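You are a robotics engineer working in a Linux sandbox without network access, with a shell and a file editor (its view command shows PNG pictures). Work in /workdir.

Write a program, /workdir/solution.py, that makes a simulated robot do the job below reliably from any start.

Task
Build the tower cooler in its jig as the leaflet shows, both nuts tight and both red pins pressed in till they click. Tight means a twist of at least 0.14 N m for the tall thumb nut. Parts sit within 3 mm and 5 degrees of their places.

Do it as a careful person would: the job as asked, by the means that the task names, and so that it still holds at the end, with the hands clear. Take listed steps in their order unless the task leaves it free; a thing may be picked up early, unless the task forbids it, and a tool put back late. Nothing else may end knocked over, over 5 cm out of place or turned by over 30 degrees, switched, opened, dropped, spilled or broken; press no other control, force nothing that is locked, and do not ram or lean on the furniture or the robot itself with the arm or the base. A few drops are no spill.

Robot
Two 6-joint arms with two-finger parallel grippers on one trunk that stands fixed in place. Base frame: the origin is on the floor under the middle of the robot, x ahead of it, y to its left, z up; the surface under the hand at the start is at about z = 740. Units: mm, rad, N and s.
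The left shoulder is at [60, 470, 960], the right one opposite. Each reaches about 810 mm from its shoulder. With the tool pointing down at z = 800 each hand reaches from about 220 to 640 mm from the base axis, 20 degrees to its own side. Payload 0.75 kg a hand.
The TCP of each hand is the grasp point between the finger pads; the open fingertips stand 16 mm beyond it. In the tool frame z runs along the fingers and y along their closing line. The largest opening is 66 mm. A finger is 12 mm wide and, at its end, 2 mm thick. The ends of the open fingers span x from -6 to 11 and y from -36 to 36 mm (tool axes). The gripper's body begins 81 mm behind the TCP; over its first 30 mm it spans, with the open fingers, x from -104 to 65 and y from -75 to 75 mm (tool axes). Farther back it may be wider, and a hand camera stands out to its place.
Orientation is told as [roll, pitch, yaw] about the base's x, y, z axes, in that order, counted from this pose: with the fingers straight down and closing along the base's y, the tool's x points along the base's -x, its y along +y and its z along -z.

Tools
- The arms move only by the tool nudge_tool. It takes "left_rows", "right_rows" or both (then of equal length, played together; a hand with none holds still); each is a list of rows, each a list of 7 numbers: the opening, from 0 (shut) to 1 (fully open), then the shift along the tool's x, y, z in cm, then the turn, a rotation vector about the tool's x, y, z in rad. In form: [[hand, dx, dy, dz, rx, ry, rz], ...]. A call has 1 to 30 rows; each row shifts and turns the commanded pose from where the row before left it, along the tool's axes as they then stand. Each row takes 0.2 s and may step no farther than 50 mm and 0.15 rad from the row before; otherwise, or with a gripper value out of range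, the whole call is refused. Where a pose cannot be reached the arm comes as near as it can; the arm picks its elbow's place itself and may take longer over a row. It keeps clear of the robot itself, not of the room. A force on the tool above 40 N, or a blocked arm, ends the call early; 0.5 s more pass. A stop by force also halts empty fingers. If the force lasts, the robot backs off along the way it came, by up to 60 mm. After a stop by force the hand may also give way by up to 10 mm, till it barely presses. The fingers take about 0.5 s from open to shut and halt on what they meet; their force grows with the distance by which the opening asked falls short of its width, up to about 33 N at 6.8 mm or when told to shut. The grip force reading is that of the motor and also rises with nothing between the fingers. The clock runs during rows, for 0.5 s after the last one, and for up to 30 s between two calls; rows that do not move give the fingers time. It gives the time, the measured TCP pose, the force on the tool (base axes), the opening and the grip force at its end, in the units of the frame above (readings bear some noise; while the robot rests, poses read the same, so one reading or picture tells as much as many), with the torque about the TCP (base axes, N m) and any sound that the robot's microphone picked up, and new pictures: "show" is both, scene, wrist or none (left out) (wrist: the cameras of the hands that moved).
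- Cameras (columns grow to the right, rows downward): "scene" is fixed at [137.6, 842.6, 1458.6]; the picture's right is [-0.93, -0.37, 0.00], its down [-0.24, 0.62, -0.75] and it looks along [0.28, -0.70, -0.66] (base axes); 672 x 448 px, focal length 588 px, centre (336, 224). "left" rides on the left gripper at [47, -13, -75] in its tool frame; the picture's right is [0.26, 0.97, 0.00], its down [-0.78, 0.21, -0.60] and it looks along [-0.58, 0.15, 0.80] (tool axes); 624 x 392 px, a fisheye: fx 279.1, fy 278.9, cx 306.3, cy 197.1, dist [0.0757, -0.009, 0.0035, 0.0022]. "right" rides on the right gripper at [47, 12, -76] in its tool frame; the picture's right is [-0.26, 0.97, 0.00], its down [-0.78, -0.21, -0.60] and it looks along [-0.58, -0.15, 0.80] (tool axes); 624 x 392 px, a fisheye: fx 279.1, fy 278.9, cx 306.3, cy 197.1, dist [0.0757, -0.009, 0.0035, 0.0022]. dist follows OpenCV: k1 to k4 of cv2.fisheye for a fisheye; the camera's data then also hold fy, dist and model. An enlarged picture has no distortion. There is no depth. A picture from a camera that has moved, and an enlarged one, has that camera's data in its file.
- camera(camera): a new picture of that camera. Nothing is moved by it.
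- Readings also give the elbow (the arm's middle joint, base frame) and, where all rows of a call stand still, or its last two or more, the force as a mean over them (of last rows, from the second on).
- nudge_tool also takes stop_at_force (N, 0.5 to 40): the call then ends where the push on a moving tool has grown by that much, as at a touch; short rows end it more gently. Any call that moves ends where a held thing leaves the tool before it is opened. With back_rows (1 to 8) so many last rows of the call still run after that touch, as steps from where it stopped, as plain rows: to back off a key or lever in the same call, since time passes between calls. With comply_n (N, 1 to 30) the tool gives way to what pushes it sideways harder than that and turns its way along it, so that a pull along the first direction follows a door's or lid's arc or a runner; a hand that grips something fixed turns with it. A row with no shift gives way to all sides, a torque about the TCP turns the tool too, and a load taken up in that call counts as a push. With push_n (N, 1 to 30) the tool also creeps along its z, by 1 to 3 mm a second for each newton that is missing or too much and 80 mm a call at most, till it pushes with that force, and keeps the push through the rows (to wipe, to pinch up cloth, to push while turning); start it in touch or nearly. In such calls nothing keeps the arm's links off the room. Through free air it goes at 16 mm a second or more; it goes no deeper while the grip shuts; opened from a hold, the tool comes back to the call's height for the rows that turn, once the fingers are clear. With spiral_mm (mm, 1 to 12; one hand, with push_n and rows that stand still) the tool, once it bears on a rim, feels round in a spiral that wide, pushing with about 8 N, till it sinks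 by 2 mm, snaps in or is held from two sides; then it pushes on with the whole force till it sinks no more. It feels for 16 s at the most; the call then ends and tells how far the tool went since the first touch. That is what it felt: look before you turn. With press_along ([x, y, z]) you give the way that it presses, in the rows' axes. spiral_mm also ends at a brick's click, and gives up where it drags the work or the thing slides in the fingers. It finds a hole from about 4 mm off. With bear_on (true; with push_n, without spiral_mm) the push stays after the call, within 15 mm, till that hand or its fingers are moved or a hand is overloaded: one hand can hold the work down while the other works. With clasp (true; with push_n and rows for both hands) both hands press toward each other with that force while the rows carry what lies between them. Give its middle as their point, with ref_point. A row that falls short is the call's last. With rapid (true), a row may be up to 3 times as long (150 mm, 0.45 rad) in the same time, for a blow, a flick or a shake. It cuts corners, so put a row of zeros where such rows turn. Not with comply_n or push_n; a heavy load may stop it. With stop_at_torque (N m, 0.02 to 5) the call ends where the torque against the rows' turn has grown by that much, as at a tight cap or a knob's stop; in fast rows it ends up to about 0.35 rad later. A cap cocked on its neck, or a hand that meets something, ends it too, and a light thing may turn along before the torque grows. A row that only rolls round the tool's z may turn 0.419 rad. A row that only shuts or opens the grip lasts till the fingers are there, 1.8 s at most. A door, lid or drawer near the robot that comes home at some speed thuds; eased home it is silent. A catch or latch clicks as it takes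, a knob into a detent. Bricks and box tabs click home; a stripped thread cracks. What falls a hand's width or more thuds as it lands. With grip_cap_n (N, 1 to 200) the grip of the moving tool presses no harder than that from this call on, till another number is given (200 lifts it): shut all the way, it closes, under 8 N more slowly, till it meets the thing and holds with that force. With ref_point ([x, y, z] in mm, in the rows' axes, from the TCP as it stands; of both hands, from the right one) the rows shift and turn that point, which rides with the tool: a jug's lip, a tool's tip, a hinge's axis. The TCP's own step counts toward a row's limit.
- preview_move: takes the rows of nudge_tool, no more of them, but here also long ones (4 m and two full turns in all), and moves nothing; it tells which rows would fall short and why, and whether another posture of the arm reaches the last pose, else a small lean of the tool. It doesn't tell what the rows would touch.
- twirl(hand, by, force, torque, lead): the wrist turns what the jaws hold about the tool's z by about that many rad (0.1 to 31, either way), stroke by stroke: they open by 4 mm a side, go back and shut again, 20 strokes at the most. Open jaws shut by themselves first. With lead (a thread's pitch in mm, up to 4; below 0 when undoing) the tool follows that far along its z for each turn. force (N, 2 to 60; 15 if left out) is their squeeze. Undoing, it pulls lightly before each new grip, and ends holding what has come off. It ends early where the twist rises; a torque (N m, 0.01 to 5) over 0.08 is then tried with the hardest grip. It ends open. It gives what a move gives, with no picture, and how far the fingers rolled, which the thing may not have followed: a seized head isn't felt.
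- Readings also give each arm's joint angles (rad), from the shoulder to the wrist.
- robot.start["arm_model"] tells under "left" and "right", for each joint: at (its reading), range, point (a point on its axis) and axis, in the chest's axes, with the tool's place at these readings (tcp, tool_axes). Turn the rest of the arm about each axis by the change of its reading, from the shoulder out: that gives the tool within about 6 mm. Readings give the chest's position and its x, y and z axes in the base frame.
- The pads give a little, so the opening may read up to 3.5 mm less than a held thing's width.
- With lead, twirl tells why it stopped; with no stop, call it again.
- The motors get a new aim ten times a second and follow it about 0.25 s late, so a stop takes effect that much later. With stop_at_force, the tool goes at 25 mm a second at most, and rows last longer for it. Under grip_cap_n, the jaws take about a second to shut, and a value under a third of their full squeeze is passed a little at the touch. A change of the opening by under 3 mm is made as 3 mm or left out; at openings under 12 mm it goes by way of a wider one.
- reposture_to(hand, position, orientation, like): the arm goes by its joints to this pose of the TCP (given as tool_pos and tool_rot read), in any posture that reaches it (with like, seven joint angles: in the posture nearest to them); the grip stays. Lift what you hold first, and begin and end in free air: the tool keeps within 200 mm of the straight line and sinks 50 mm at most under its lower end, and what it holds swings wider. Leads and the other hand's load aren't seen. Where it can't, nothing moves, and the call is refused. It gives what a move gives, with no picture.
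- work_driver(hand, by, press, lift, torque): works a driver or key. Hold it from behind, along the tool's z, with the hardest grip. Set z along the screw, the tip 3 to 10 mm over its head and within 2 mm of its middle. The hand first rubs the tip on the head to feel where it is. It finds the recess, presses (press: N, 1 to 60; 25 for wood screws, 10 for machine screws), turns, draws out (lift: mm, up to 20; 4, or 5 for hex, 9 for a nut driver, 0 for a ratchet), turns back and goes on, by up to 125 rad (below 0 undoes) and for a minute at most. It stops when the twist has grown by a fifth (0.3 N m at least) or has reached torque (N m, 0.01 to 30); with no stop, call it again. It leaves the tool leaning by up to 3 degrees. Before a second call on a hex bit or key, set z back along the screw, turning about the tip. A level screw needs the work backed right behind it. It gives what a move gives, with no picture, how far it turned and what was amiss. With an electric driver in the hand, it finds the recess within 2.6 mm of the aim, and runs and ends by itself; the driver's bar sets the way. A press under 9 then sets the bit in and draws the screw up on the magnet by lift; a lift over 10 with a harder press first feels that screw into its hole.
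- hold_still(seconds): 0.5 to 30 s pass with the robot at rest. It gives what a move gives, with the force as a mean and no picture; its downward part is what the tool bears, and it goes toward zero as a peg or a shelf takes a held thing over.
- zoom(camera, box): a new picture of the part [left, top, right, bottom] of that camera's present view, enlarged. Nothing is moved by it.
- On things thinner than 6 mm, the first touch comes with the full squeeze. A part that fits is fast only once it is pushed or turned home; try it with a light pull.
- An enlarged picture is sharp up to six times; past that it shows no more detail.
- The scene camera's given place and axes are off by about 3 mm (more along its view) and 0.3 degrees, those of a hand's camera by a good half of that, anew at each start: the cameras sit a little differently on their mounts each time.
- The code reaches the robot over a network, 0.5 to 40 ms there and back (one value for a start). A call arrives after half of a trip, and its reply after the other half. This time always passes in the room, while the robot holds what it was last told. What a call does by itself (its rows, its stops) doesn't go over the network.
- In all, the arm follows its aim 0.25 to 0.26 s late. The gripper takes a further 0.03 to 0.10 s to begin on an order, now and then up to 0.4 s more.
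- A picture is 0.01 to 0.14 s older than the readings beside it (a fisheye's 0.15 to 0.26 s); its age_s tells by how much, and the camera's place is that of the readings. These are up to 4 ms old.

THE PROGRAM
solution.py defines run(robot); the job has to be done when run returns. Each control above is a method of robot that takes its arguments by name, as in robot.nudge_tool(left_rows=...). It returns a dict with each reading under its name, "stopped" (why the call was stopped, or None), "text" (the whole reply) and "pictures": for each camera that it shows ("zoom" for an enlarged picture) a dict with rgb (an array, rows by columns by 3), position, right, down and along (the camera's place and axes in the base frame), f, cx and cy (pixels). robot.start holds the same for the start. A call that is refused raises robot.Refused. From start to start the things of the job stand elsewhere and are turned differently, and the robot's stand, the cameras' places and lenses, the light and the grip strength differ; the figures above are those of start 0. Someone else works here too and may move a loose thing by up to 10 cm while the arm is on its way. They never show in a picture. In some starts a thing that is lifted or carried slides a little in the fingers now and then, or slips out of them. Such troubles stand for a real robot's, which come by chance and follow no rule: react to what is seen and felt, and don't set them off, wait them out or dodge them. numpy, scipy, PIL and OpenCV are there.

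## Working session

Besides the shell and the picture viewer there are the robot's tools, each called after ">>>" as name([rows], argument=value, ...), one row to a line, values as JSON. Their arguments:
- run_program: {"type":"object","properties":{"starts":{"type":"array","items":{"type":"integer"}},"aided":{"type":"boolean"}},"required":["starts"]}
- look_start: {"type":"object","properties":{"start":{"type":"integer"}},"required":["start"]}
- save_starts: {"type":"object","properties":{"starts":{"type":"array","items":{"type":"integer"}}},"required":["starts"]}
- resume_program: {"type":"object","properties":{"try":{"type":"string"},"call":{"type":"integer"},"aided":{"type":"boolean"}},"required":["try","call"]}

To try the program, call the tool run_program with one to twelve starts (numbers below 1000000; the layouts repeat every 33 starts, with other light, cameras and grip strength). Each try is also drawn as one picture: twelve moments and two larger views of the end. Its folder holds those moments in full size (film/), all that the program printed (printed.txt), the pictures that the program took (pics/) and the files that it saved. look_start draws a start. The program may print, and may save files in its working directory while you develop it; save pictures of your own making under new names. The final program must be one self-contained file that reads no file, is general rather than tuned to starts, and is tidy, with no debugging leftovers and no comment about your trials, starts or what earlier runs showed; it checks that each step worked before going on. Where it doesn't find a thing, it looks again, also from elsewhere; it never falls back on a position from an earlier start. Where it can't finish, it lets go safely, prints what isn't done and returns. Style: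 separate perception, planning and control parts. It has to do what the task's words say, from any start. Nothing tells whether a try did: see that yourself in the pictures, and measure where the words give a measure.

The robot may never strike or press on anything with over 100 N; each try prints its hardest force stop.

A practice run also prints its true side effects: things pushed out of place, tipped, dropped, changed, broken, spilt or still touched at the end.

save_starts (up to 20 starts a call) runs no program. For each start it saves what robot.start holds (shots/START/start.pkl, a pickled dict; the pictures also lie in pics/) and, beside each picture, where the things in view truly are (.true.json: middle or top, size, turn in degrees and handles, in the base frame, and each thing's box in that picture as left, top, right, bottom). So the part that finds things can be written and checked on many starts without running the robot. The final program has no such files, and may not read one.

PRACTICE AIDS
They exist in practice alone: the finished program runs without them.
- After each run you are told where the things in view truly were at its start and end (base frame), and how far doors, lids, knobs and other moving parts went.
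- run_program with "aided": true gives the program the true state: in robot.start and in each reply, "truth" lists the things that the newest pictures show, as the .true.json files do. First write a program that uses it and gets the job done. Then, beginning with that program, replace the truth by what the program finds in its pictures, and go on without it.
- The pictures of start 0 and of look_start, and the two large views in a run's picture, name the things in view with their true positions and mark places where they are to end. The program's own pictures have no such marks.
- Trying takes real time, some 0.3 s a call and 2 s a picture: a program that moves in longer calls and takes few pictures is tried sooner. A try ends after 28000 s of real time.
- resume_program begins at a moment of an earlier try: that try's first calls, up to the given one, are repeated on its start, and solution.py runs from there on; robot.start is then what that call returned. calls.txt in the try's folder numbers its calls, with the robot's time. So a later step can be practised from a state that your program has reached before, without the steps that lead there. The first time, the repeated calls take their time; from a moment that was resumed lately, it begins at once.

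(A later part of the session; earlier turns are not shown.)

```bash
cd /workdir; cat src/h_scout.py; cat src/e_xx_fallen.py
```

```text
# =====================================================================================
# Control: looking round the table
# =====================================================================================

class Stuck(Exception):
    """The job cannot be finished."""


class Scout:
    """Moves the cameras about, to calibrate them on the jig and to find what is missing."""

    def __init__(self, world, arms):
        self.world, self.arms, self.table, self.charted = world, arms, TableMap(), False
        self.riddles, self.first_looks = [], {hand: [] for hand in world.hands}

    def room(self, apart=()):
        """Until the table is charted, all that may stand on it is kept clear of."""
        return Room(self.world, apart, TABLE if self.charted else TABLE + 125)

    def park(self, arm):
        side = arm.chain.side
        if not arm.parked:
            arm.opening = FULL_OPENING if arm.hand.width > 40 else arm.opening
            arm.travel(self.room(), arm.chain.joints(pose(rot_z(-side) @ POINTING_DOWN, (260, -470 * side, 1030))), 0)
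            arm.parked = True

    def arm_of(self, hand):
        return self.arms[self.world.hands.index(hand)]

    def call(self, hand):
        """The hand's arm, with the other one out of its way."""
        for arm in self.arms:
            if arm.hand is not hand:
                self.park(arm)
        return self.arm_of(hand)

    def visit(self, hand, point, distance, radius, unlike=(), dislike=steepness):
        """A view of the point from about that far, or None if the hand cannot get one."""
        q = viewpoint(self.room(), hand, point, distance, unlike, dislike)
        if q is None:
            return None
        arm = self.call(hand)
        arm.opening = FULL_OPENING
        arm.travel(self.room(), q)
        return arm.look(point, radius)

    def find_jig(self, hand):
        """Get the jig into a view of this hand, whose errors are not known yet."""
        world, side, earlier = self.world, -hand.chain.side, self.first_looks[hand]
        for x, y in ((450, 0), (420, 60 * side), (480, 200 * side), (400, -120 * side), (500, 0)):
            point = world.all(JIG)[0].middle() if world.all(JIG) else np.array([x, y, TABLE])
            view = self.visit(hand, point, 340 if world.all(JIG) else 430, 170 if world.all(JIG) else 270, earlier)
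            if view:
                earlier.append(hand.where())
                finder = Finder(world, view)
                if world.all(JIG) and finder.rejoin(world.all(JIG)[0]):
                    return earlier[-1:]
                if not world.all(JIG):
                    add_missing(world, [finder], [JIG])
                    if world.all(JIG):
                        return earlier[-1:]
        raise Mishap("the jig was not found")

    def calibrate(self, hand):
        """Look at the jig from several sides, which shows the errors of the joints and of the camera's mount."""
        earlier, good = self.find_jig(hand), 0
        jig = self.world.all(JIG)[0]
        for _ in range(7):
            view = self.visit(hand, jig.middle(), 280, 120, earlier)
            if view and good < 3:
                earlier.append(hand.where())
                good += self.world.observe(view, jig, 0.55).score >= 0.55 or Finder(self.world, view).rejoin(jig)
                debug_view(self.world, view, "calibrate")
            if good == 3:
                return
        self.world.distrust(hand)
        if len(self.world.things) == 1 and hand is self.world.hands[0]:
            self.world.forget(jig)
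        raise Mishap(f"the {hand.name} camera could not be calibrated")

    def stations(self, hand):
        """Points on the table from which a hand's half of it is seen."""
        middle, side = self.world.all(JIG)[0].T[:3, 3], -hand.chain.side
        return [middle + (x, side * y, 0) for x, y in ((-110, 130), (130, 130), (130, 400), (-110, 400))]

    def survey(self):
        world, finders = self.world, []
        for arm in self.arms:
            arm.reposture(arm.hand.reading)
        for hand in world.hands:
            self.calibrate(hand)
            views = [self.visit(hand, point, 390, 240) for point in self.stations(hand)]
            finders += [Finder(world, view) for view in views if view]
        self.chart(finders)
        for finder in finders: debug_view(world, finder.view, "survey")
        for kind in (LEAFLET, RACK, BLOCK, *PARTS):
            if not self.seek(kind, kind.count, thorough=kind not in (LEAFLET, BLOCK)) and kind is RACK:
                raise Stuck("the pipe rack was not found")
        self.charted = True

    def chart(self, finders):
        """Enter in the world what these views show. Once work has begun, that holds only for parts
        that cannot lean on others; the rest is left to a closer look."""
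        world = self.world
        for finder in finders:
            world.aim_view(finder.view)
            self.table.add(finder)
        foot = None if world.all(LEAFLET) else self.table.leaflet()
        if foot is not None:
            world.put(Thing(LEAFLET, foot), foot, on_table(foot, 4, 1))
        add_missing(world, finders, [RACK])
        add_pipes_in_rack(world, finders)
        add_missing(world, finders, [BLOCK] if self.charted else [BLOCK, BASE, BRIDGE, *PLATES, FAN])
        add_missing(world, finders, [NUT, PIN], self.charted)
        sort_plates(world, finders)
        kinds = world.missing(PARTS if self.charted else FIXTURES + PARTS)
        self.riddles = [(point, area) for finder in finders for kind in kinds
                        for point, area in finder.riddles(kind) if self.is_open(point)]

    def is_open(self, point):
        """Whether a part could lie at the point: on the table, and not under or behind the leaflet."""
        places = [carry(inv(leaflet.T), point) for leaflet in self.world.all(LEAFLET)]
        return self.table.carries(point) and not any(x > 20 and abs(y) < 215 + 0.3 * x for x, y, _ in places)

    def check(self, view):
        """Measure anew the loose things that the view shows, and drop those that are gone."""
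        world, finder = self.world, Finder(self.world, view)
        for thing in [thing for thing in world.things if thing.parent is None and thing.kind is not LEAFLET]:
            if finder.bareness(thing.shape, thing.T, thing) is not None:
                loose = thing.kind not in (JIG, RACK)
                world.loosen(thing, loose * on_table(thing.T, 2, 2, 0))
                fit = world.observe(view, thing, 0.45)
                if loose and fit.score < 0.45 and (finder.bareness(thing.shape, thing.T, thing) or 0) > 0.45:
                    debug("gone", thing.kind, thing.T[:3, 3])
                    world.forget(thing)
        return finder

    def nearest_hand(self, point):
        return min(self.world.hands, key=lambda hand: norm(hand.chain.shoulder - point))

    def examine(self, spot):
        """Look at a spot closely from two sides, and enter the missing parts that lie there, whichever way."""
        world, hand, earlier, finders = self.world, self.nearest_hand(spot), [], []
        size, height = max(kind.shape.radius for kind in world.missing()), Room(world).highest(spot, 50) - TABLE
        spot = np.r_[spot[:2], TABLE + 8 + height / 2]
        for _ in range(2):
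            view = self.visit(hand, spot, 175 + 1.4 * size + height / 2, 40 + 1.5 * size + height / 4, earlier, slant)
            if view:
                earlier.append(hand.where())
                finders.append(self.check(view))
        for _ in range(3):
            if not finders or not world.missing():
                break
            clues = [Clues(world, finder.view) for finder in finders]
            kinds = {kind.shape.radius: kind for kind in world.missing()}.values()
            found = [(*find_fallen(world, clues, kind, spot, 25 + 0.6 * kind.shape.radius), kind) for kind in kinds]
            debug("examined", spot, [(kind, round(merit, 2), carry(W, kind.shape.middle), W[2, :3]) for merit, W, _, kind in found])
            merit, W, doubt, kind = max(found, key=lambda entry: entry[0])
            if merit < 0.5 or not self.is_open(carry(W, kind.shape.middle)):
                break
            self.enter(world.put(Thing(kind, W), W, doubt), finders)
        for finder in finders: debug_view(world, finder.view, "examine")

    def enter(self, thing, finders):
        """Measure a part that has just been found, and drop the loose parts next to it that it has knocked aside."""
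        world = self.world
        for finder in finders:
            world.observe(finder.view, thing, 0.3)
        for other in neighbours(world, thing, 15):
            fits = [world.match(finder.view, other) for finder in finders]
            if max((fit.score for fit in fits if fit.samples > 60), default=1) < 0.42:
                debug("knocked aside", other.kind, other.middle(), [round(fit.score, 2) for fit in fits])
                world.forget(other)
        sort_plates(world, finders)

    def seek(self, kind, count, near=None, thorough=True):
        """Look till that many of the kind are known, near a point first, then everywhere; gives whether they are."""
        world, earlier, examined = self.world, {}, []

        def fresh(spots, taken, apart):
            for spot in spots:
                if len(world.all(kind)) < count and all(norm((spot - other)[:2]) > apart for other in taken):
                    taken.append(spot)
                    yield spot

        everywhere = [(point, 380, 235) for hand in world.hands for point in self.stations(hand)]
        likely = [(point, 300, 150) for point in fresh([point for point, _ in self.riddles], [], 90)]
        looks = likely[:6] if near is None else [(near, 300, 185)] * 2
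        for point, distance, radius in looks + (everywhere * 2 if thorough else everywhere[1::4]):
            if len(world.all(kind)) >= count:
                break
            hand, before = self.nearest_hand(point), earlier.setdefault(tuple(point), [])
            view = self.visit(hand, point, distance, radius, before or [hand.where()])
            if view:
                before.append(hand.where())
                self.chart([self.check(view)])
                debug_view(world, view, "scan")
            if view and self.charted:
                riddles = sorted(self.riddles, key=lambda riddle: norm(riddle[0] - point) - 3 * riddle[1] ** 0.5)
                spots = [spot for spot, _ in riddles[:4]]
                if len(before) == 2:
                    hides = [thing.middle() for thing in world.all(JIG) + world.all(RACK)]
                    spots += [point] + [spot for spot in hides if norm(spot - point) < 200]
                for spot in fresh(spots, examined, 25):
                    self.examine(spot)
        return len(world.all(kind)) >= count

    def find_again(self, thing):
        """Drop what is known of the thing, and look for it from its last place on."""
        if thing in self.world.things:
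            self.world.forget(thing)
        self.seek(thing.kind, len(self.world.all(thing.kind)) + 1, thing.middle() * (1, 1, 0) + TABLE * UP)


# =====================================================================================
# Perception: finding a part that has fallen, whichever way it lies
# =====================================================================================

def sides_of(kind, apart=rad(10)):
    """Directions in the kind's axes, about so far apart, from which it does not look the same."""
    z, turn = np.linspace(0.999, -0.05 if kind in PACKS else -0.999, 2000), 2.39996 * np.arange(2000)
    sides, taken = [], np.zeros((0, 3))
    for way in np.c_[np.sqrt(1 - z * z) * np.cos(turn), np.sqrt(1 - z * z) * np.sin(turn), z]:
        if (taken @ way).max(initial=-1) < np.cos(0.9 * apart):
            sides.append(way)
            taken = np.r_[taken, kind.twins[:, :3, :3] @ way]
    return sides


class Clues:
    """The edges and patches in a view that the known things do not explain."""

    def __init__(self, world, view):
        self.finder, self.view, self.at = Finder(world, view), view, view.at
        self.things = [(thing.shape, inv(view.at) @ thing.where(), -1.0)
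                       for thing in world.things if not isinstance(thing.parent, Hand)]
        old = np.zeros((View.BINS, *(view.size[::-1] // 2)), np.uint8)
        for shape, T, _ in self.things:
            _, uv, normals = edge_samples(view, shape, T, world.in_front(view, shape, T), 3000, 2.0)
            old[self.cells(uv, normals)] = 1
        self.old = np.array([swell(layer, 1) for layer in old | np.roll(old, 1, 0) | np.roll(old, -1, 0)])

    @staticmethod
    def cells(uv, normals):
        return bins_of(normals), (uv[:, 1] / 2).astype(int), (uv[:, 0] / 2).astype(int)

    def maps(self, kind, scale):
        """The coarse edge maps without the known edges, and as a last layer where the kind may be."""
        edges = self.view.edge_maps(scale)

        def coarse(image):
            return cv2.resize(image.astype(np.float32), edges.shape[:0:-1], interpolation=cv2.INTER_AREA)

        new = [np.minimum(layer, layer * (1 - 0.8 * coarse(swell(old, scale // 4))))
               for layer, old in zip(edges, self.old)]
        return np.array(new + [0.25 * coarse(np.where(self.finder.colours.bare, -1, self.finder.unexplained(kind)))])

    def guesses(self, kind, spot, heights, reach):
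        """The best poses, in the base frame, of the kind with its middle near the spot at one of these heights."""
        view, shape, found = self.view, kind.shape, []
        ray = carry(inv(self.at), spot)
        pixels = view.f / ray[2]
        scale = int(np.clip(shape.radius * pixels / 18, 2, 6))
        slider, toward = Slider(self.maps(kind, scale), scale, reach * pixels), np.c_[(*across(unit(-ray)), unit(-ray))]
        rolls = toward @ ROLLS[::2, :3, :3] @ toward.T
        middles = ray * ((self.at[2, 3] - np.array(heights)) / (self.at[2, 3] - spot[2]))[:, None]
        body = np.array([hull.mean(0) for hull in shape.hulls] + list(shape.cloud[::len(shape.cloud) // 24]))
        for side in sides_of(kind):
            R = toward @ np.c_[(*across(side), side)].T
            T = pose(R, ray - R @ shape.middle)
            points, uv, normals = edge_samples(Lens(view), shape, T, count=90)
            extent = len(np.unique((view.pixels(carry(T, shape.cloud)) / pixels / 12).round() @ (1, 1000))) ** 0.3
            points, angles = (np.r_[points, body] - shape.middle) @ R.T, np.arctan2(*normals.T[::-1])
            for index, roll in enumerate(rolls):
                turned = angles - rad(10) * index
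                layers = np.r_[bins_of(np.c_[np.cos(turned), np.sin(turned)]), np.full(len(body), View.BINS)]
                for middle in middles:
                    slide, score = slider.best(view.pixels(points @ roll.T + middle), layers)
                    found.append((score * extent, roll @ R, middle, slide))
        found.sort(key=lambda guess: -guess[0])
        poses = []
        for _, R, middle, slide in found[:1500]:
            moved = view.on_level(view.pixels(middle) + slide, carry(self.at, middle)[2])
            R = rot_vec(np.cross(unit(middle), unit(carry(inv(self.at), moved)))) @ R
            W = pose(self.at[:3, :3] @ R, moved) @ shift(*-shape.middle)
            if len(poses) < 30 and not any(alike(kind, W, other, 12, rad(18)) for other in poses):
                poses.append(W)
        return poses

    def judge(self, kind, W):
        """How much of the part's outline the view shows at W, and how well; known edges count for little."""
        view, colours, T = self.view, self.finder.colours, inv(self.at) @ W
        whole = len(edge_samples(Lens(view), kind.shape, T, count=3000)[0])
        _, uv, normals = edge_samples(view, kind.shape, T, self.things, 3000)
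        inside = silhouette(view, kind.shape, T) > self.finder.fingers
        if len(uv) < 20 or not inside.any():
            return 0.0, 0.0
        place, strength = edge_peaks(view, uv, normals, 4)
        weight = 1 - 0.8 * self.old[self.cells(uv, normals)]
        match = np.average((strength * np.exp(-0.5 * (place / 1.2) ** 2)).max(1), weights=weight)
        filled = min(1.0, (1 - colours.bare[inside].mean()) / 0.7) ** 2
        return weight.sum() / whole, match * filled * (1.0 if colours.suit(kind, inside) else 0.6)

    def novelty(self, kind, W):
        """How much of what the part would cover at W has no other explanation."""
        inside = silhouette(self.view, kind.shape, inv(self.at) @ W) > 0
        return self.finder.unexplained(kind)[inside].sum() / max(inside.sum(), 1)


class Lens:
    """A view's camera alone, with no rim to its picture and nothing in its way."""

    def __init__(self, view):
        self.pixels, self.screens = view.pixels, []

    def inside(self, uv):
        return np.ones(len(uv), bool)


def alike(kind, A, B, shift_mm, turn):
    """Whether two poses of the kind are about the same."""
    near = norm(carry(A, kind.shape.middle) - carry(B, kind.shape.middle)) < shift_mm
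    return near and np.einsum("ijk,jk->i", (A @ kind.twins)[:, :3, :3], B[:3, :3]).max() > 1 + 2 * np.cos(turn)


def about_middle(shape, shift_mm, turn_deg):
    """The covariance of a shape that may shift, and turn about its middle."""
    axes = adjoint(shift(*shape.middle))
    return axes @ spread(shift_mm, turn_deg) @ axes.T


def laid_flat(kind, W):
    """The pose W brought down on the table in the nearest of the kind's rests."""
    rest = kind.nearest_rest(W)
    tipped, middle = W[:3, :3] @ rest[2, :3], kind.shape.middle
    R = rot_vec(unit(np.cross(tipped, UP)) * np.arccos(np.clip(tipped[2], -1, 1))) @ W[:3, :3]
    return pose(R, (*carry(W, middle)[:2], TABLE + carry(rest, middle)[2])) @ shift(*-middle)


def fit_in_views(clues, kind, W, flat):
    """Fit the kind in one view after the other, each time within what the views before have left open."""
    poses, doubt = {}, on_table(laid_flat(kind, W), 5, 6) if flat else about_middle(kind.shape, 6, 8)
    for clue in clues + clues[:1]:
        W, play = laid_flat(kind, W) if flat else W, about_middle(kind.shape, 1.2, 0.3 if flat else 0.7)
        fit = seek(clue.view, kind.shape, inv(clue.at) @ W, doubt + play, clue.things, most=40 if poses else 10)
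        W = poses[clue] = clue.at @ fit.T
        doubt = doubt if flat else np.linalg.inv(np.linalg.inv(doubt + play) + fit.info)
    return poses


def find_fallen(world, clues, kind, spot, reach):
    """The merit, pose and doubt of the best match for the kind near the spot, flat or leaning on other things."""
    room, shape = Room(world), kind.shape
    known = [thing.middle() for thing in world.things if thing.kind in (PLATES if kind in PLATES else (kind,))]

    def weighed(order, W, flat):
        poses = fit_in_views(order, kind, W, flat)
        shown, match = np.transpose([clue.judge(kind, poses[clue]) for clue in clues])
        fitted = poses[clues[shown.argmax()]]
        W = laid_flat(kind, fitted) if flat else fitted
        apart, below = room.distance(shape, W, 12, 20), carry(W, shape.corners)[:, 2].min() - TABLE
        lifted = abs((fitted[2] - W[2]) @ (*shape.middle, 1))
        adrift = max(min(apart, below) - 3, -2 * apart - 4, -below - 3, lifted - 2, 0)
        merit = np.average(np.sqrt(match), weights=shown + 1e-6) ** 2
        merit *= min(shown.mean() / 0.7, 1) ** 0.5 * np.exp(-(adrift / 6) ** 2)
        merit *= all(norm(carry(W, shape.middle) - middle) > 5.5 for middle in known)
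        if flat:
            return merit, W, on_table(W, 3, 3), order
        return merit * (0.97 if apart < 5 else 0.8), W, about_middle(shape, 2.5, 3), order

    found = []
    for order in (clues[first:] + clues[:first] for first in range(len(clues))):
        view, at = order[0].view, order[0].at
        for W in order[0].guesses(kind, spot, np.arange(TABLE + 12, room.highest(spot, reach) + 35, 22), reach):
            fit = fit_edges(view, shape, inv(at) @ W, about_middle(shape, 6, 8), reach=12)
            found.append(weighed(order, at @ fit.T, False))
    found.sort(key=lambda entry: -entry[0])
    found += [weighed(order, W, True) for _, W, _, order in found[:10]]
    merit, W, doubt, _ = max(found, key=lambda entry: entry[0], default=(0.0, pose(), None, None))
    return merit * (1 + 0.8 * np.mean([clue.novelty(kind, W) for clue in clues])), W, doubt
```

```bash
cd /workdir; cat src/i_handle.py; cat dev/lib.py; ls runs/041_start20 | head -30; ls runs/041_start20/film runs/041_start22/film
```

```text
# =====================================================================================
# Control: taking, moving and seating parts
# =====================================================================================

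class Misplaced(Mishap):
    """A thing is not where it was thought to be."""

    def __init__(self, thing, news="is not where it was"):
        super().__init__(f"the {thing.kind} {news}")
        self.thing = thing


class Handler:
    """Does single moves with the parts, each measured from close by."""

    def __init__(self, scout, planner, tower):
        self.scout, self.planner, self.tower, self.world, self.jig = scout, planner, tower, scout.world, tower.jig

    def see_closely(self, arm, thing):
        """Measure a thing anew from where the hand is; gives how well it matches."""
        radius = max(thing.shape.radius + 22, 60 * (thing.parent is self.jig))
        world, view = self.world, arm.look(thing.middle(), radius)
        if thing.parent is self.jig:
            self.tower.see(view, thing)
        elif thing.parent:
            world.observe(view, thing.parent)
        before = thing.where()  # dev
        kind, fit = thing.kind, world.match(view, thing) if thing.parent else match_lying(world, view, thing)
        if thing.parent is None and kind.round and Finder(world, view).reconsider(thing, fit):
            raise Mishap(f"the {kind} lies otherwise than it seemed")
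        if fit.score >= 0.35:
            world.accept(view, thing, fit)
        debug("pick fit", thing.kind, round(fit.score, 2), fit.samples, show(gap(before, thing.where())))
        debug_view(world, view, "pick")
        if fit.score < 0.35 and thing not in self.tower.parts.values():
            raise Misplaced(thing)
        if kind in PLATES:
            sort_plates(world, [Finder(world, view)])
            if thing.kind is not kind:
                raise Mishap(f"what looked like the {kind} is the {thing.kind}")
        return fit.score

    def rise_clear(self, arm, least=20):
        """Go straight up till the hand and its load are free of all things."""
        room, chain, T = Room(self.world, floor=TABLE - 20), arm.chain, arm.chain.pose(arm.planned())
        rise = next((height for height in range(least, 130, 5) if room.clearance(
            chain, chain.joints(shift(z=height) @ T), arm.hand.width, 8, arm.hand.load) > 7), least + 40)
        arm.line(shift(z=rise) @ T, 60)

    def pick(self, arm, thing, grip):
        world, hand, chain = self.world, arm.hand, arm.chain
        room, T = Room(world, [thing]), thing.where() @ grip.T
        before = chain.joints(T @ shift(z=-Planner.BACK_OFF))
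        roomy = (g for g in (8, 6.5) if room.clearance(chain, chain.joints(T), grip.width + 2 * g) > 3)
        gap_mm = next(roomy, Planner.PICK_GAP)
        opening = min(grip.width + 2 * gap_mm, FULL_OPENING)
        wide_view = grip.width < 20 and thing.parent is None and room.clearance(chain, before, FULL_OPENING) > 7
        arm.opening = FULL_OPENING if wide_view else opening
        arm.travel(Room(world), before)
        self.see_closely(arm, thing)
        T, arm.opening = thing.where() @ grip.T, opening
        hand.shunned.append(T)
        arm.line(T @ shift(z=-28))
        free = min(arm.ease(T @ shift(z=-20)), 4)
        for back in (12, 5, 0, 0, 0, 0):
            if arm.ease(T @ shift(z=-back)) > free + 4.5:
                arm.ease(hand.where(), False)
                break
            if not back and norm((hand.where() - T)[:2, 3]) < 1.5:
                break
        if gap(T, hand.where())[2] < -7:
            arm.line(T @ shift(z=-Planner.BACK_OFF))
            if thing.parent:
                raise Mishap(f"the hand met something on its way to the {thing.kind}")
            raise Misplaced(thing)
        hand.shunned.pop()
        slid = gap(T, hand.where()) * (1, 0, 1, 0, 1, 0)
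        arm.set_opening(0)
        debug("gripped", hand.width, arm.reply[arm.name + "_grasp_force"], show(gap(T, hand.where())))
        if not -min(5, grip.width / 3) < hand.width - grip.width < 3:
            arm.set_opening(max(opening, hand.width + 8))
            arm.line(T @ shift(z=-Planner.BACK_OFF))
            raise Misplaced(thing)
        thing.T = inv(grip.T @ step(slid))
        world.put(thing, thing.T, play_in_grip(thing, (1.5, 0.8, 1.5), (1.5, 3, 2)), hand)
        self.rise_clear(arm)

    def hold_for(self, holds):
        """The best of the part's poses for the grip that it is held in, or None."""
        index = holds.cheapest()
        return index and holds.parts[index[0], index[2]]

    def release(self, arm):
        arm.set_opening(arm.hand.width + 2 * Planner.RELEASE_GAP + 2)

    def lay_down(self, arm, thing, *choices):
        """Put the held part on the table or into the rack, at the best pose of the first list that has one in reach."""
        world, hand, room = self.world, arm.hand, Room(self.world)
        see_load(world, arm.look(thing.middle(), thing.shape.radius + 20), thing)
        holds = (self.planner.laying(room, hand, thing.kind, poses, present_grip(hand)) for poses in choices if poses)
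        W = next((W for W in map(self.hold_for, holds) if W is not None), None)
        if W is None:
            raise Mishap(f"the {thing.kind} cannot be put down as it is held")
        rack = world.all(RACK)[0]
        slot = inv(rack.T) @ W
        racked = thing.kind is PIPE and norm(slot[:2, 3]) < max(RACK_PLACES) + 1
        arm.travel(room, arm.chain.joints(shift(z=45 if racked else 25) @ W @ inv(thing.T)))
        if racked:
            world.observe(arm.look(rack.middle(), 90), rack)
            W = rack.T @ slot
        T = W @ inv(thing.T)
        free = [arm.ease(shift(z=height) @ T) for height in ((40, 35, 28, 21, 14) if racked else (15,))][0]
        for height in (7, 1, -3, -6):
            if arm.ease(shift(z=height) @ T, height > 0) > free + 2:
                break
        W = shift(*(thing.where() - W)[:2, 3]) @ W
        self.release(arm)
        world.put(thing, *((slot, 4 * PIPE_IN_SLOT, rack) if racked else (W, on_table(W, 2, 3))))
        arm.line(shift(z=30) @ hand.where(), 80, rest=1)

    def put_aside(self, arm):
        """Lay the load down near by: in one of its rests if the grip allows, else as it is held."""
        planner, room, thing = self.planner, Room(self.world), arm.hand.load
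        rests = planner.resting_poses(room, thing, thing.middle())
        self.lay_down(arm, thing, rests, planner.leaving_poses(room, thing))

    def touch(self, hand, thing, T):
        """Bring the nearly shut fingertips down on the thing; T is the tool's pose as the thing is thought to lie."""
        arm, on_thing = self.scout.call(hand), inv(thing.where()) @ T
        arm.opening = 30.0
        arm.travel(Room(self.world), arm.chain.joints(shift(z=30) @ T))
        self.see_closely(arm, thing)
        T, arm.opening = pose(T[:3, :3], (thing.where() @ on_thing)[:3, 3]), POKING_OPENING
        free = np.median([arm.ease(shift(z=height) @ T, height < 14) for height in (20, 14, 9, 5)])
        for height in (2, -1, -4, -7):
            if arm.ease(shift(z=height) @ T, height > 0) > free + 2.5:
                break
        return arm, T

    def drag(self, thing, hand, T, pull):
        """Draw a thing that no grip reaches nearer, with the fingertips on its top."""
        debug("DRAG", thing.kind, thing.middle(), hand.name, pull, np.degrees(lean_of(T)))
        arm, T = self.touch(hand, thing, T)
        T[2, 3] = hand.where()[2, 3]
        arm.wipe(T, pull, 14)
        debug("wiped", (hand.where() - T)[:3, 3], arm.force())
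        self.world.put(thing, shift(*(hand.where() - T)[:2, 3]) @ thing.T, on_table(thing.T, 5, 10))
        arm.reposture(hand.reading)
        arm.line(shift(z=35) @ hand.where(), 60)
        self.scout.find_again(thing)

    def poke(self, seat, pushes):
        """Push the seat's part down with the fingertips, harder each time, till it clicks."""
        thing, room = self.tower.parts[seat], Room(self.world, [self.tower.parts[seat]])
        spot = thing.top_spots()[:1]
        pokes = [(*best_poke(room, hand, spot, (30 * UP, -4 * UP), 36), hand) for hand in self.world.hands]
        _, T, hand = min(pokes, key=lambda poke: poke[0] + 0.3 * self.scout.arm_of(poke[2]).parked)
        if T is None:
            raise Mishap(f"the {thing.kind} cannot be pushed down")
        debug("poke", hand.name, np.degrees(lean_of(T)))
        arm, T = self.touch(hand, thing, T)
        aim, drift = T[:2, 3].copy(), np.zeros(2)
        for push in pushes:
            if not arm.clicks and norm(drift) < 4:
                T[:3, 3] = *(T[:2, 3] - drift), hand.where()[2, 3]
                arm.press([T] * 3, [-push * UP] * 3)
                drift = hand.where()[:2, 3] - aim
                debug("pushed", push, hand.where()[:3, 3] - thing.top_spots()[0], arm.force(), arm.clicks, drift)
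        arm.line(shift(z=35) @ T, 60)
        arm.set_opening(30)

    def line_up(self, arm, thing, seat):
        """Bring the held part over its seat and measure both; gives the twin of the seat's pose that it faces."""
        world, hand, chain = self.world, arm.hand, arm.chain
        W = self.hold_for(self.planner.seating(Room(world), hand, seat, self.jig.T @ seat.T, present_grip(hand)))
        if W is None:
            if not thing.kind.round:
                hand.shunned += [self.jig.T @ seat.T @ twin @ inv(thing.T) for twin in thing.kind.twins]
            raise Mishap(f"the {thing.kind} cannot be seated as it is held")
        target = inv(self.jig.T) @ W
        T = self.jig.T @ shift(seat.aside, 0, seat.entry + 28) @ target @ inv(thing.T)
        if thing.kind in PLATES:
            beside = shift(*(-40 * unit(T[:3, 0] * (1, 1, 0)))) @ T
            T = beside if np.isfinite(chain.strain(beside)) else T
        arm.travel(Room(world), chain.joints(T))
        self.measure(arm, thing, seat)
        return target

    def measure(self, arm, thing, seat):
        """Measure the held part and the tower in one picture; gives how far the seat's mouth is off its place."""
        seat_middle = carry(self.jig.T @ seat.T, (0, 0, seat.entry / 2))
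        view = arm.look((thing.middle() + seat_middle) / 2, max(thing.shape.radius + 15, 60))
        see_load(self.world, view, thing)
        self.tower.see(view)
        bias = self.tower.bias(view, seat)
        debug_view(self.world, view, "over")
        return bias

    def insert(self, arm, thing, seat, target, wider):
        """Lower the held part into its seat till it meets something or may be let go; gives whether it is in."""
        def tool(height, x=0.0, y=0.0, yaw=0.0):
            return self.jig.T @ shift(x, y, height) @ target @ pose(rot_z(yaw)) @ inv(thing.T)

        def offset():
            debug("  at", (inv(self.jig.T) @ thing.where() - target)[:3, 3], np.degrees(gap(self.jig.T @ target, thing.where())[3:]), arm.force(), arm.hand.width)
            return (inv(self.jig.T) @ thing.where() - target)[:3, 3]

        def rub(height, size, push):
            turn = np.linspace(0, 4 * np.pi, 13)
            ways = np.c_[np.cos(turn), np.sin(turn), rad(0.5) * np.sin(1.5 * turn)]
            ways *= size * np.abs(np.sin(turn / 4))[:, None] ** 0.5
            arm.press([tool(height, *way) for way in ways], [np.r_[0.2 * way[:2], -push] for way in ways])
            debug("rubbed", size)

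        chain, room, free = arm.chain, Room(self.world), []
        lowest = next((h for h in np.arange(0, seat.short, 2.0)
                       if room.clearance(chain, chain.joints(tool(h)), arm.hand.width + 8, 3) > 1.5), seat.short)
        arm.line(tool(seat.entry + 23), 80)
        for aim in seat.entry + np.array([17, 12, 8, 5, 4, 3.2, 2.4, 1.6]):
            free.append(arm.ease(tool(aim)))
            now = offset()
            if free[-1] > 8 and now[2] > aim + 4:
                return False
            if len(free) == 2:
                target = shift(*self.measure(arm, thing, seat)) @ target
            if len(free) > 3 and (norm(now[:2]) < 0.9 or now[2] < seat.entry + 1.2):
                break
        now, free, rubs, push = now[2], np.median(free), 0, 0.0
        while aim > -9 and now > lowest + (2.2 if push > 2.5 else 1 if lowest else -5):
            aim -= min(4.5 if now > seat.entry - 6 or now < 16 else 8, max(now - lowest, 3))
            push = arm.ease(tool(aim), push < 1.5) - free
            now = before = offset()[2]
            if push > 3 and now > lowest + 2.2 or now - aim > 12:
                if rubs < 2:
                    rubs += 1
                    rub(now, 1 + rubs + wider, 2 + rubs)
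                    now, push = offset()[2], arm.force()[2] - free
                    aim = now - max(push, 1.5)
                if now > before - 1 and rubs == 2:
                    break
        if not (-9 if thing.kind.round else -3.5) < now - lowest < min(3.5, 0.55 * seat.entry):
            return False
        if thing.kind.round:
            self.measure(arm, thing, seat)
        tilt = norm(gap(self.jig.T @ target, thing.where())[3:5])
        return norm(offset()[:2]) + 14 * tilt * thing.kind.round < 4.5

    def seat_part(self, arm, thing, seat):
        def tool(height, aside=0.0):
            return self.jig.T @ shift(aside, 0, height) @ target @ inv(thing.T)

        target = self.line_up(arm, thing, seat)
        for wider in (0, 0.5, 1):
            if not all(arm.chain.reaches(tool(height)) for height in (seat.short, seat.entry + 17)):
                break
            if self.insert(arm, thing, seat, target, wider):
                self.release(arm)
                self.tower.enter(seat, thing, target)
                arm.line(shift(z=35) @ arm.hand.where(), 80, rest=1)
                return
            if thing.kind.round:
                arm.line(shift(z=12) @ arm.hand.where(), 40)
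            arm.line(tool(seat.entry + 30, seat.aside), 60)
        arm.hand.shunned.append(tool(0))
        raise Mishap(f"the {thing.kind} would not go into its seat")

    def views_of(self, thing, aslant):
        """Yield views of a thing in the jig: from where the hand is (unless aslant), then from elsewhere."""
        def dislike(way):
            return slant(way, aslant or rad(30)) + 12 * self.world.hidden(thing, middle + 200 * way)

        arm, other = sorted(self.scout.arms, key=lambda arm: arm.parked)
        middle, radius, earlier = thing.middle(), max(thing.shape.radius + 20, 70), [arm.hand.where()]
        seen = carry(inv(arm.hand.where() @ arm.hand.mount.T), middle)
        if not aslant and norm(seen) < min(260, 1.6 * seen[2]):
            yield arm.look(middle, radius)
        for hand in (arm.hand, arm.hand, other.hand, other.hand):
            view = self.scout.visit(hand, middle, 200, radius + 20, earlier, dislike)
            earlier.append(hand.where())
            if view:
                yield view

    def inspect(self, seat, height=0.0, aslant=0.0):
        """Whether the seat's part is this high over its home; to count as elsewhere, it has to show there twice."""
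        tower, thing, sightings = self.tower, self.tower.parts[seat], []
        for view in self.views_of(thing, aslant):
            if tower.locate(view, seat, height):
                if tower.sits(seat, height) or any(norm(gap(T, thing.T)[:3]) < 3 for T in sightings):
                    return tower.sits(seat, height)
                sightings.append(thing.T)
        if not sightings:
            raise Misplaced(tower.parts.pop(seat))
        thing.T = sightings[-1]
        return False
import glob, os, pickle, sys, time
os.environ['OPENBLAS_NUM_THREADS']='1'
for _f in sorted(glob.glob(os.environ.get('SRC','/workdir/src')+'/*.py')): exec(compile(open(_f).read(),_f,'exec'))
np.set_printoptions(precision=2,suppress=True,linewidth=200)
def mont(ims,n,fn,scale=1):
    H=max(i.shape[0] for i in ims); W=max(i.shape[1] for i in ims)
    ims=[np.pad(i,((0,H-i.shape[0]),(0,W-i.shape[1]),(0,0))) for i in ims]
    while len(ims)%n: ims.append(ims[0]*0)
    m=np.vstack([np.hstack(ims[i:i+n]) for i in range(0,len(ims),n)])
    if scale!=1: m=cv2.resize(m,None,fx=scale,fy=scale,interpolation=cv2.INTER_AREA if scale<1 else cv2.INTER_CUBIC)
    cv2.imwrite(fn,m[...,::-1])
def gam(im,g=0.6): return (255*(im/255.)**g).astype('u1')
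def campose(p): 
    R=np.array([p['right'],p['down'],p['along']]).T; u,_,v=np.linalg.svd(R); return pose(u@v,p['position'])
def draw(im,view,shape,T,others=(),col=(255,0,255),k=1):
    P,uv,n=edge_samples(view,shape,T,others,count=1500,pitch=4/k)
    for u in (uv+.5)*k-.5:
        x,y=int(round(u[0])),int(round(u[1])); im[y,x]=col
    return im
def load5(s): return pickle.load(open(f'/workdir/runs/005_start{s}/data.pkl','rb'))
DEBUG=[0]
def debug(*a):
    if DEBUG[0]: print(*a)
def mkview(world,rec):
    tag,h,reading,width,pic=rec[:5]
    hand=[x for x in world.hands if x.name==h][0]
    v=View(pic,None); v.hand,v.reading=hand,reading
    v.screens=[(shape,inv(hand.mount.T)@T,2.0) for shape,T in fingers_at(width)]
    world.aim_view(v); return v
def overlay(world,v,things=None):
    im=gam(v.rgb,.7).copy()
    for t in things or world.things:
        if isinstance(t.parent,Hand) and t.parent is not v.hand: continue
        T=world.expect(v,t)[0]
        try: draw(im,v,t.shape,T,world.in_front(v,t.shape,T,(t,)))
        except Exception as e: pass
    return im
def load_ck(path):
    g=globals(); src=open('/workdir/dev/x_dbg.py').read(); keep={k:g[k] for k in ('debug','debug_view','show') if k in g}
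    exec(src,g); g.update(keep); return load_state(path,None)
def plot(panels,n=3,fn='/workdir/v/m.png',W=430,H=300):
    """panels: (title,[(xs,ys,colour[,line])...][,xlim,ylim])"""
    ims=[]; C=dict(r=(220,0,0),g=(0,150,0),b=(0,0,230),k=(0,0,0),m=(200,0,200),o=(255,140,0),c=(0,170,170))
    for p in panels:
        im=np.full((H,W,3),255,'u1'); X=np.concatenate([np.asarray(s[0],float) for s in p[1]]); Y=np.concatenate([np.asarray(s[1],float) for s in p[1]])
        xl=p[2] if len(p)>2 and p[2] else (X.min(),X.max()+1e-9); yl=p[3] if len(p)>3 and p[3] else (Y.min(),Y.max()+1e-9)
        f=lambda x,y:(int(40+(x-xl[0])/(xl[1]-xl[0])*(W-50)),int(H-22-(y-yl[0])/(yl[1]-yl[0])*(H-42)))
        for lim,hor in((xl,0),(yl,1)):
            st=10**np.floor(np.log10((lim[1]-lim[0])/3)); st*=5 if (lim[1]-lim[0])/st>20 else 2 if (lim[1]-lim[0])/st>9 else 1
            for v in np.arange(np.ceil(lim[0]/st)*st,lim[1],st):
                a,b=(f(xl[0],v),f(xl[1],v)) if hor else (f(v,yl[0]),f(v,yl[1])); cv2.line(im,a,b,(225,225,225))
                cv2.putText(im,'%g'%round(v,6),(2,a[1]+4) if hor else (a[0]-10,H-6),0,.38,(0,0,0))
        for s in p[1]:
            pts=[f(x,y) for x,y in zip(s[0],s[1]) if np.isfinite(x+y)]
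            for q in pts: cv2.circle(im,q,1 if len(pts)>150 else 2,C[s[2]],-1)
            if len(s)>3: cv2.polylines(im,[np.array(pts)],False,C[s[2]])
        cv2.putText(im,p[0],(50,14),0,.5,(0,0,0)); ims.append(im)
    mont(ims,n,fn)
KINDS={k.name:k for k in FIXTURES+PARTS}
def load_raw(path):
    d=pickle.load(open(path,'rb')); c=d['centre']+.5
    v=View(dict(rgb=cv2.imdecode(d['jpg'],1)[...,::-1].copy(),f=d['f'],cx=c[0],cy=c[1]),d['at'])
    v.screens=[(s,T,2.0) for s,T in zip(FINGERS,d['screens'])]; v.things=[(KINDS[n],T,p) for n,T,p in d['things']]; v.mount=d['mount']
    return v
def load_drop(path):
    job=load_ck(path); views=[]
    for d in job.views:
        c=d['centre']+.5
        v=View(dict(rgb=cv2.imdecode(d['jpg'],1)[...,::-1].copy(),f=d['f'],cx=c[0],cy=c[1]),None)
        v.screens=[(s,T,2.0) for s,T in zip(FINGERS,d['screens'])]; v.reading=d['reading']; v.truth=d['truth']
        v.hand=[h for h in job.world.hands if h.name==d['hand']][0]; job.world.aim_view(v); views.append(v)
    return job,views,KINDS[job.lost[0]],job.lost[1]
def drops(): return sorted(glob.glob('/workdir/runs/027_start*/drop_*.pkl'),key=lambda p:(int(p.split('start')[1].split('/')[0]),p))
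def tag_of(p): return p.split('start')[1].replace('/drop_0','.').replace('.pkl','')
TNAME={'grooved base':'base','u-shaped heat pipe':'heat pipe','clamp bridge':'bridge','copper fin pack':'copper pack','aluminium fin pack':'aluminium pack','top cover':'cover','clip-on fan':'fan','tall thumb nut':'thumb nut'}
def truth_of(job,views,kind):
    """truth entries (gauge-corrected) of the kind that no known thing explains"""
    seen={}
    for v in views:
        for t in v.truth or []: seen[(t['name'],tuple(t['centre']))]=t
    T=list(seen.values()); ds=[]
    for t in T:
        same=[x for x in job.world.things if x.kind.name==TNAME.get(t['name'],t['name'])]
        t['near']=min([x.middle()-t['centre'] for x in same],key=norm,default=np.ones(3)*999)
        if norm(t['near'])<18: ds.append(t['near'])
    off=np.median(ds,axis=0) if ds else np.zeros(3)
    for t in T: t['p']=np.array(t['centre'])+off; t['kind']=TNAME.get(t['name'],t['name']); t['miss']=norm(t['near']-off)
    return T
arm.pkl
calls.txt
ck_00.pkl
ck_01.pkl
ck_02.pkl
ck_03.pkl
ck_04.pkl
ck_05.pkl
ck_06.pkl
ck_07.pkl
ck_08.pkl
ck_09.pkl
ck_10.pkl
ck_11.pkl
ck_12.pkl
ck_13.pkl
ck_14.pkl
ck_15.pkl
ck_16.pkl
ck_17.pkl
ck_18.pkl
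film
film.png
log.txt
ov
pics
printed.txt
raw
solution.py
runs/041_start20/film:
00_0s.png
01_55s.png
02_114s.png
03_190s.png
04_268s.png
05_418s.png
06_574s.png
07_836s.png
08_978s.png
09_1210s.png
10_1414s.png
11_1702s.png

runs/041_start22/film:
00_0s.png
01_42s.png
02_93s.png
03_120s.png
04_171s.png
05_242s.png
06_335s.png
07_467s.png
08_643s.png
09_754s.png
10_910s.png
11_1024s.png
```

```bash
cd /workdir; python3 - <<'E'
import cv2,numpy as np
a=[cv2.imread('runs/041_start20/film/%s.png'%n) for n in ('00_0s','01_55s','02_114s','03_190s')]
print(a[0].shape)
m=np.vstack([np.hstack(a[:2]),np.hstack(a[2:])]); cv2.imwrite('v/m.png',m)
E
ls runs/041_start20/ov | head -30; ls runs/041_start20/raw | head -30; head -30 runs/041_start20/log.txt | cut -c1-170
```

```text
(400, 640, 3)
0007_calibrate1.jpg
0010_calibrate2.jpg
0012_calibrate3.jpg
0025_calibrate4.jpg
0027_calibrate5.jpg
0029_calibrate6.jpg
0037_survey0.jpg
0037_survey1.jpg
0037_survey2.jpg
0037_survey3.jpg
0037_survey4.jpg
0037_survey7.jpg
0037_survey8.jpg
0037_survey9.jpg
0039_scan5.jpg
0043_scan6.jpg
0045_scan7.jpg
0047_scan8.jpg
0049_scan9.jpg
0053_scan0.jpg
0055_scan1.jpg
0057_scan2.jpg
0059_scan3.jpg
0062_scan4.jpg
0064_scan5.jpg
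0066_scan6.jpg
0068_scan7.jpg
0071_scan8.jpg
0073_scan9.jpg
0075_scan0.jpg
0007_calibrate1.pkl
0010_calibrate2.pkl
0012_calibrate3.pkl
0025_calibrate4.pkl
0027_calibrate5.pkl
0029_calibrate6.pkl
0037_survey0.pkl
0037_survey1.pkl
0037_survey2.pkl
0037_survey3.pkl
0037_survey4.pkl
0037_survey7.pkl
0037_survey8.pkl
0037_survey9.pkl
0039_scan5.pkl
0043_scan6.pkl
0045_scan7.pkl
0047_scan8.pkl
0049_scan9.pkl
0053_scan0.pkl
0055_scan1.pkl
0057_scan2.pkl
0059_scan3.pkl
0062_scan4.pkl
0064_scan5.pkl
0066_scan6.pkl
0068_scan7.pkl
0071_scan8.pkl
0073_scan9.pkl
0075_scan0.pkl
[5 6] blob [278. 223.] 16862 jig 0.71 0.71 [417. -88.]
[23 38] blob [333. 349.] 17830 jig 0.76 0.76 [ 406. -122.]
[37 59] leaflet 0.9526938
[37 59] blob [417. 343.] 9126 pipe rack 0.73 0.73 [ 492. -294.]
[37 59] blob [282. 309.] 7350 aluminium pack 0.66 0.9 [320.  53.]
[37 59] blob [215. 163.] 4634 aluminium pack 0.89 0.89 [412. 112.]
[37 59] blob [455. 403.] 4012 base 0.69 0.69 [ 248. -105.]
[37 59] blob [593. 355.] 2458 pin block 0.27 0.36 [ 310. -218.]
[37 59] blob [153. 313.] 7987 aluminium pack 0.72 0.91 [523.  97.]
[37 59] blob [398. 336.] 4331 aluminium pack 0.85 0.85 [564. -33.]
[37 59] blob [ 61. 303.] 3313 aluminium pack 0.91 0.91 [484. 241.]
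[37 59] blob [372. 285.] 5979 aluminium pack 0.83 0.92 [352. 326.]
[37 59] blob [256. 337.] 5067 aluminium pack 0.92 0.92 [240. 308.]
[37 59] blob [326. 490.] 4550 aluminium pack 0.78 0.78 [262. 153.]
[37 59] blob [530.  85.] 3537 bridge 0.67 0.67 [ 380. -424.]
[37 59] blob [309. 345.] 1824 fan 0.84 0.84 [ 303. -212.]
[37 59] blob [459. 176.] 2367 fan 0.75 0.75 [ 595. -352.]
[37 59] blob [332. 387.] 3238 pin block 0.67 0.67 [ 514. -454.]
[37 59] blob [603. 437.] 222 thumb nut 0.38 0.38 [ 570. -320.]
[37 59] blob [199. 162.] 473 thumb nut 0.64 0.64 [ 448. -180.]
[37 59] blob [516. 333.] 325 red pin 0.84 0.84 [ 219. -390.]
[37 59] blob [361. 298.] 511 thumb nut 0.58 0.58 [ 274. -497.]
[37 59] look aluminium pack [-0.12  0.4   0.05] [0.02 0.06 0.06 0.05]
[37 59] look aluminium pack [ 0.   -0.01  0.06] [0.01 0.11]
[37 59] look aluminium pack [0.   0.01 0.11] [0.02 0.02 0.31 0.09]
[37 59] look aluminium pack [ 0.   -0.    0.02] [0.02 0.01]
[37 59] look aluminium pack [-0.87  0.15  0.94] [0.97 0.88 0.97]
[37 59] look aluminium pack [0.   0.31 0.03] [0.03]
[37 59] look aluminium pack [ 0.   -0.04  0.01] [0.01]
[37 59] look aluminium pack [-0.02  0.01  0.04] [0.02 0.05]
```

View /workdir/v/m.png

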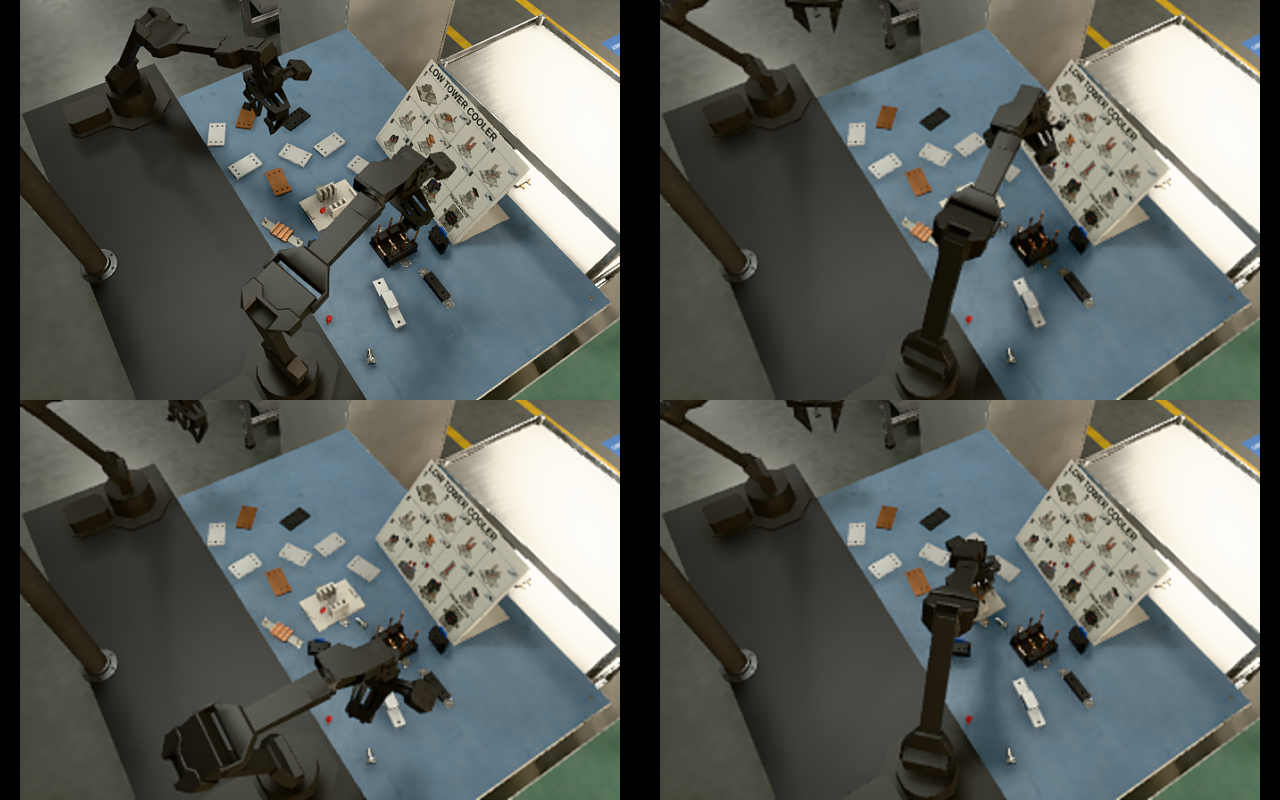

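```bash
cd /workdir; python3 - <<'E'
import cv2,numpy as np,glob
a=[cv2.imread(f) for f in (sorted(glob.glob('runs/041_start22/film/*'))[i] for i in (0,11))]
ov=sorted(glob.glob('runs/041_start22/ov/*')); print([o.split('/')[-1] for o in ov[-14:]])
b=[cv2.resize(cv2.imread(f),(426,426)) for f in ov[-3:]]
m=np.vstack([np.hstack(a),np.pad(np.hstack(b),((0,0),(0,2),(0,0)))]); cv2.imwrite('v/m.png',m)
E
ls shots | tr '\n' ' '; tail -22 runs/041_start22/log.txt | cut -c1-200
```

```text
['0538_examine9.jpg', '0540_seated1.jpg', '0544_scan2.jpg', '0548_examine3.jpg', '0548_examine4.jpg', '0550_seated5.jpg', '0554_scan6.jpg', '0558_examine7.jpg', '0558_examine8.jpg', '0560_seated9.jpg', '0564_scan0.jpg', '0568_examine1.jpg', '0568_examine2.jpg', '0570_seated3.jpg']
0 1 10 11 12 13 14 15 16 17 18 19 2 3 4 5 6 7 8 9 [568 993] examined [204.37 226.08 748.  ] [(copper pack, np.float64(1.39), array([204.52, 212.03, 744.2 ]), array([ 0., -0.,  1.]))]
[568 993] look aluminium pack [ 0.   -0.05  0.01] [0.   0.06 0.01 0.   0.02 0.   0.01 0.01 0.01 0.01 0.01 0.01 0.01]
[568 993] look aluminium pack [-0.01 -0.05  0.02] [0.04 0.06 0.02 0.02 0.01 0.04 0.02 0.01 0.03 0.01 0.03 0.01 0.02 0.01]
[568 993] look aluminium pack [-0.01 -0.05  0.02] [0.   0.03 0.06 0.   0.   0.01 0.01 0.01]
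[568 993] look aluminium pack [ 0.   -0.04  0.01] [0.   0.01 0.01]
[568 993] look cover [-0.91  0.05  0.91] [0.96 0.8  0.98]
[568 993] look aluminium pack [ 0.   -0.05  0.01] [0.   0.02]
[568 993] look copper pack [-0.04  0.4   0.09] [0.05 0.12]
[570 1010] jig fit 0.72 401 [414.61  48.58 740.08]
[570 1010] seated fit 0.9 486 [-0.4 -0.7  0.3  0.2 -0.2 -0. ]
[570 1010] TROUBLE Misplaced('the copper pack seems to be out of reach') 
[570 1010] Traceback (most recent call last):
  File "solution.py", line 3293, in run
    job.advance()
    ~~~~~~~~~~~^^
  File "solution.py", line 3169, in advance
    self.persist(self.take_step, self.to_do[0])
    ~~~~~~~~~~~~^^^^^^^^^^^^^^^^^^^^^^^^^^^^^^^
  File "solution.py", line 3038, in persist
    raise Stuck(str(self.trouble))
<run_path>.Stuck: the copper pack seems to be out of reach
```

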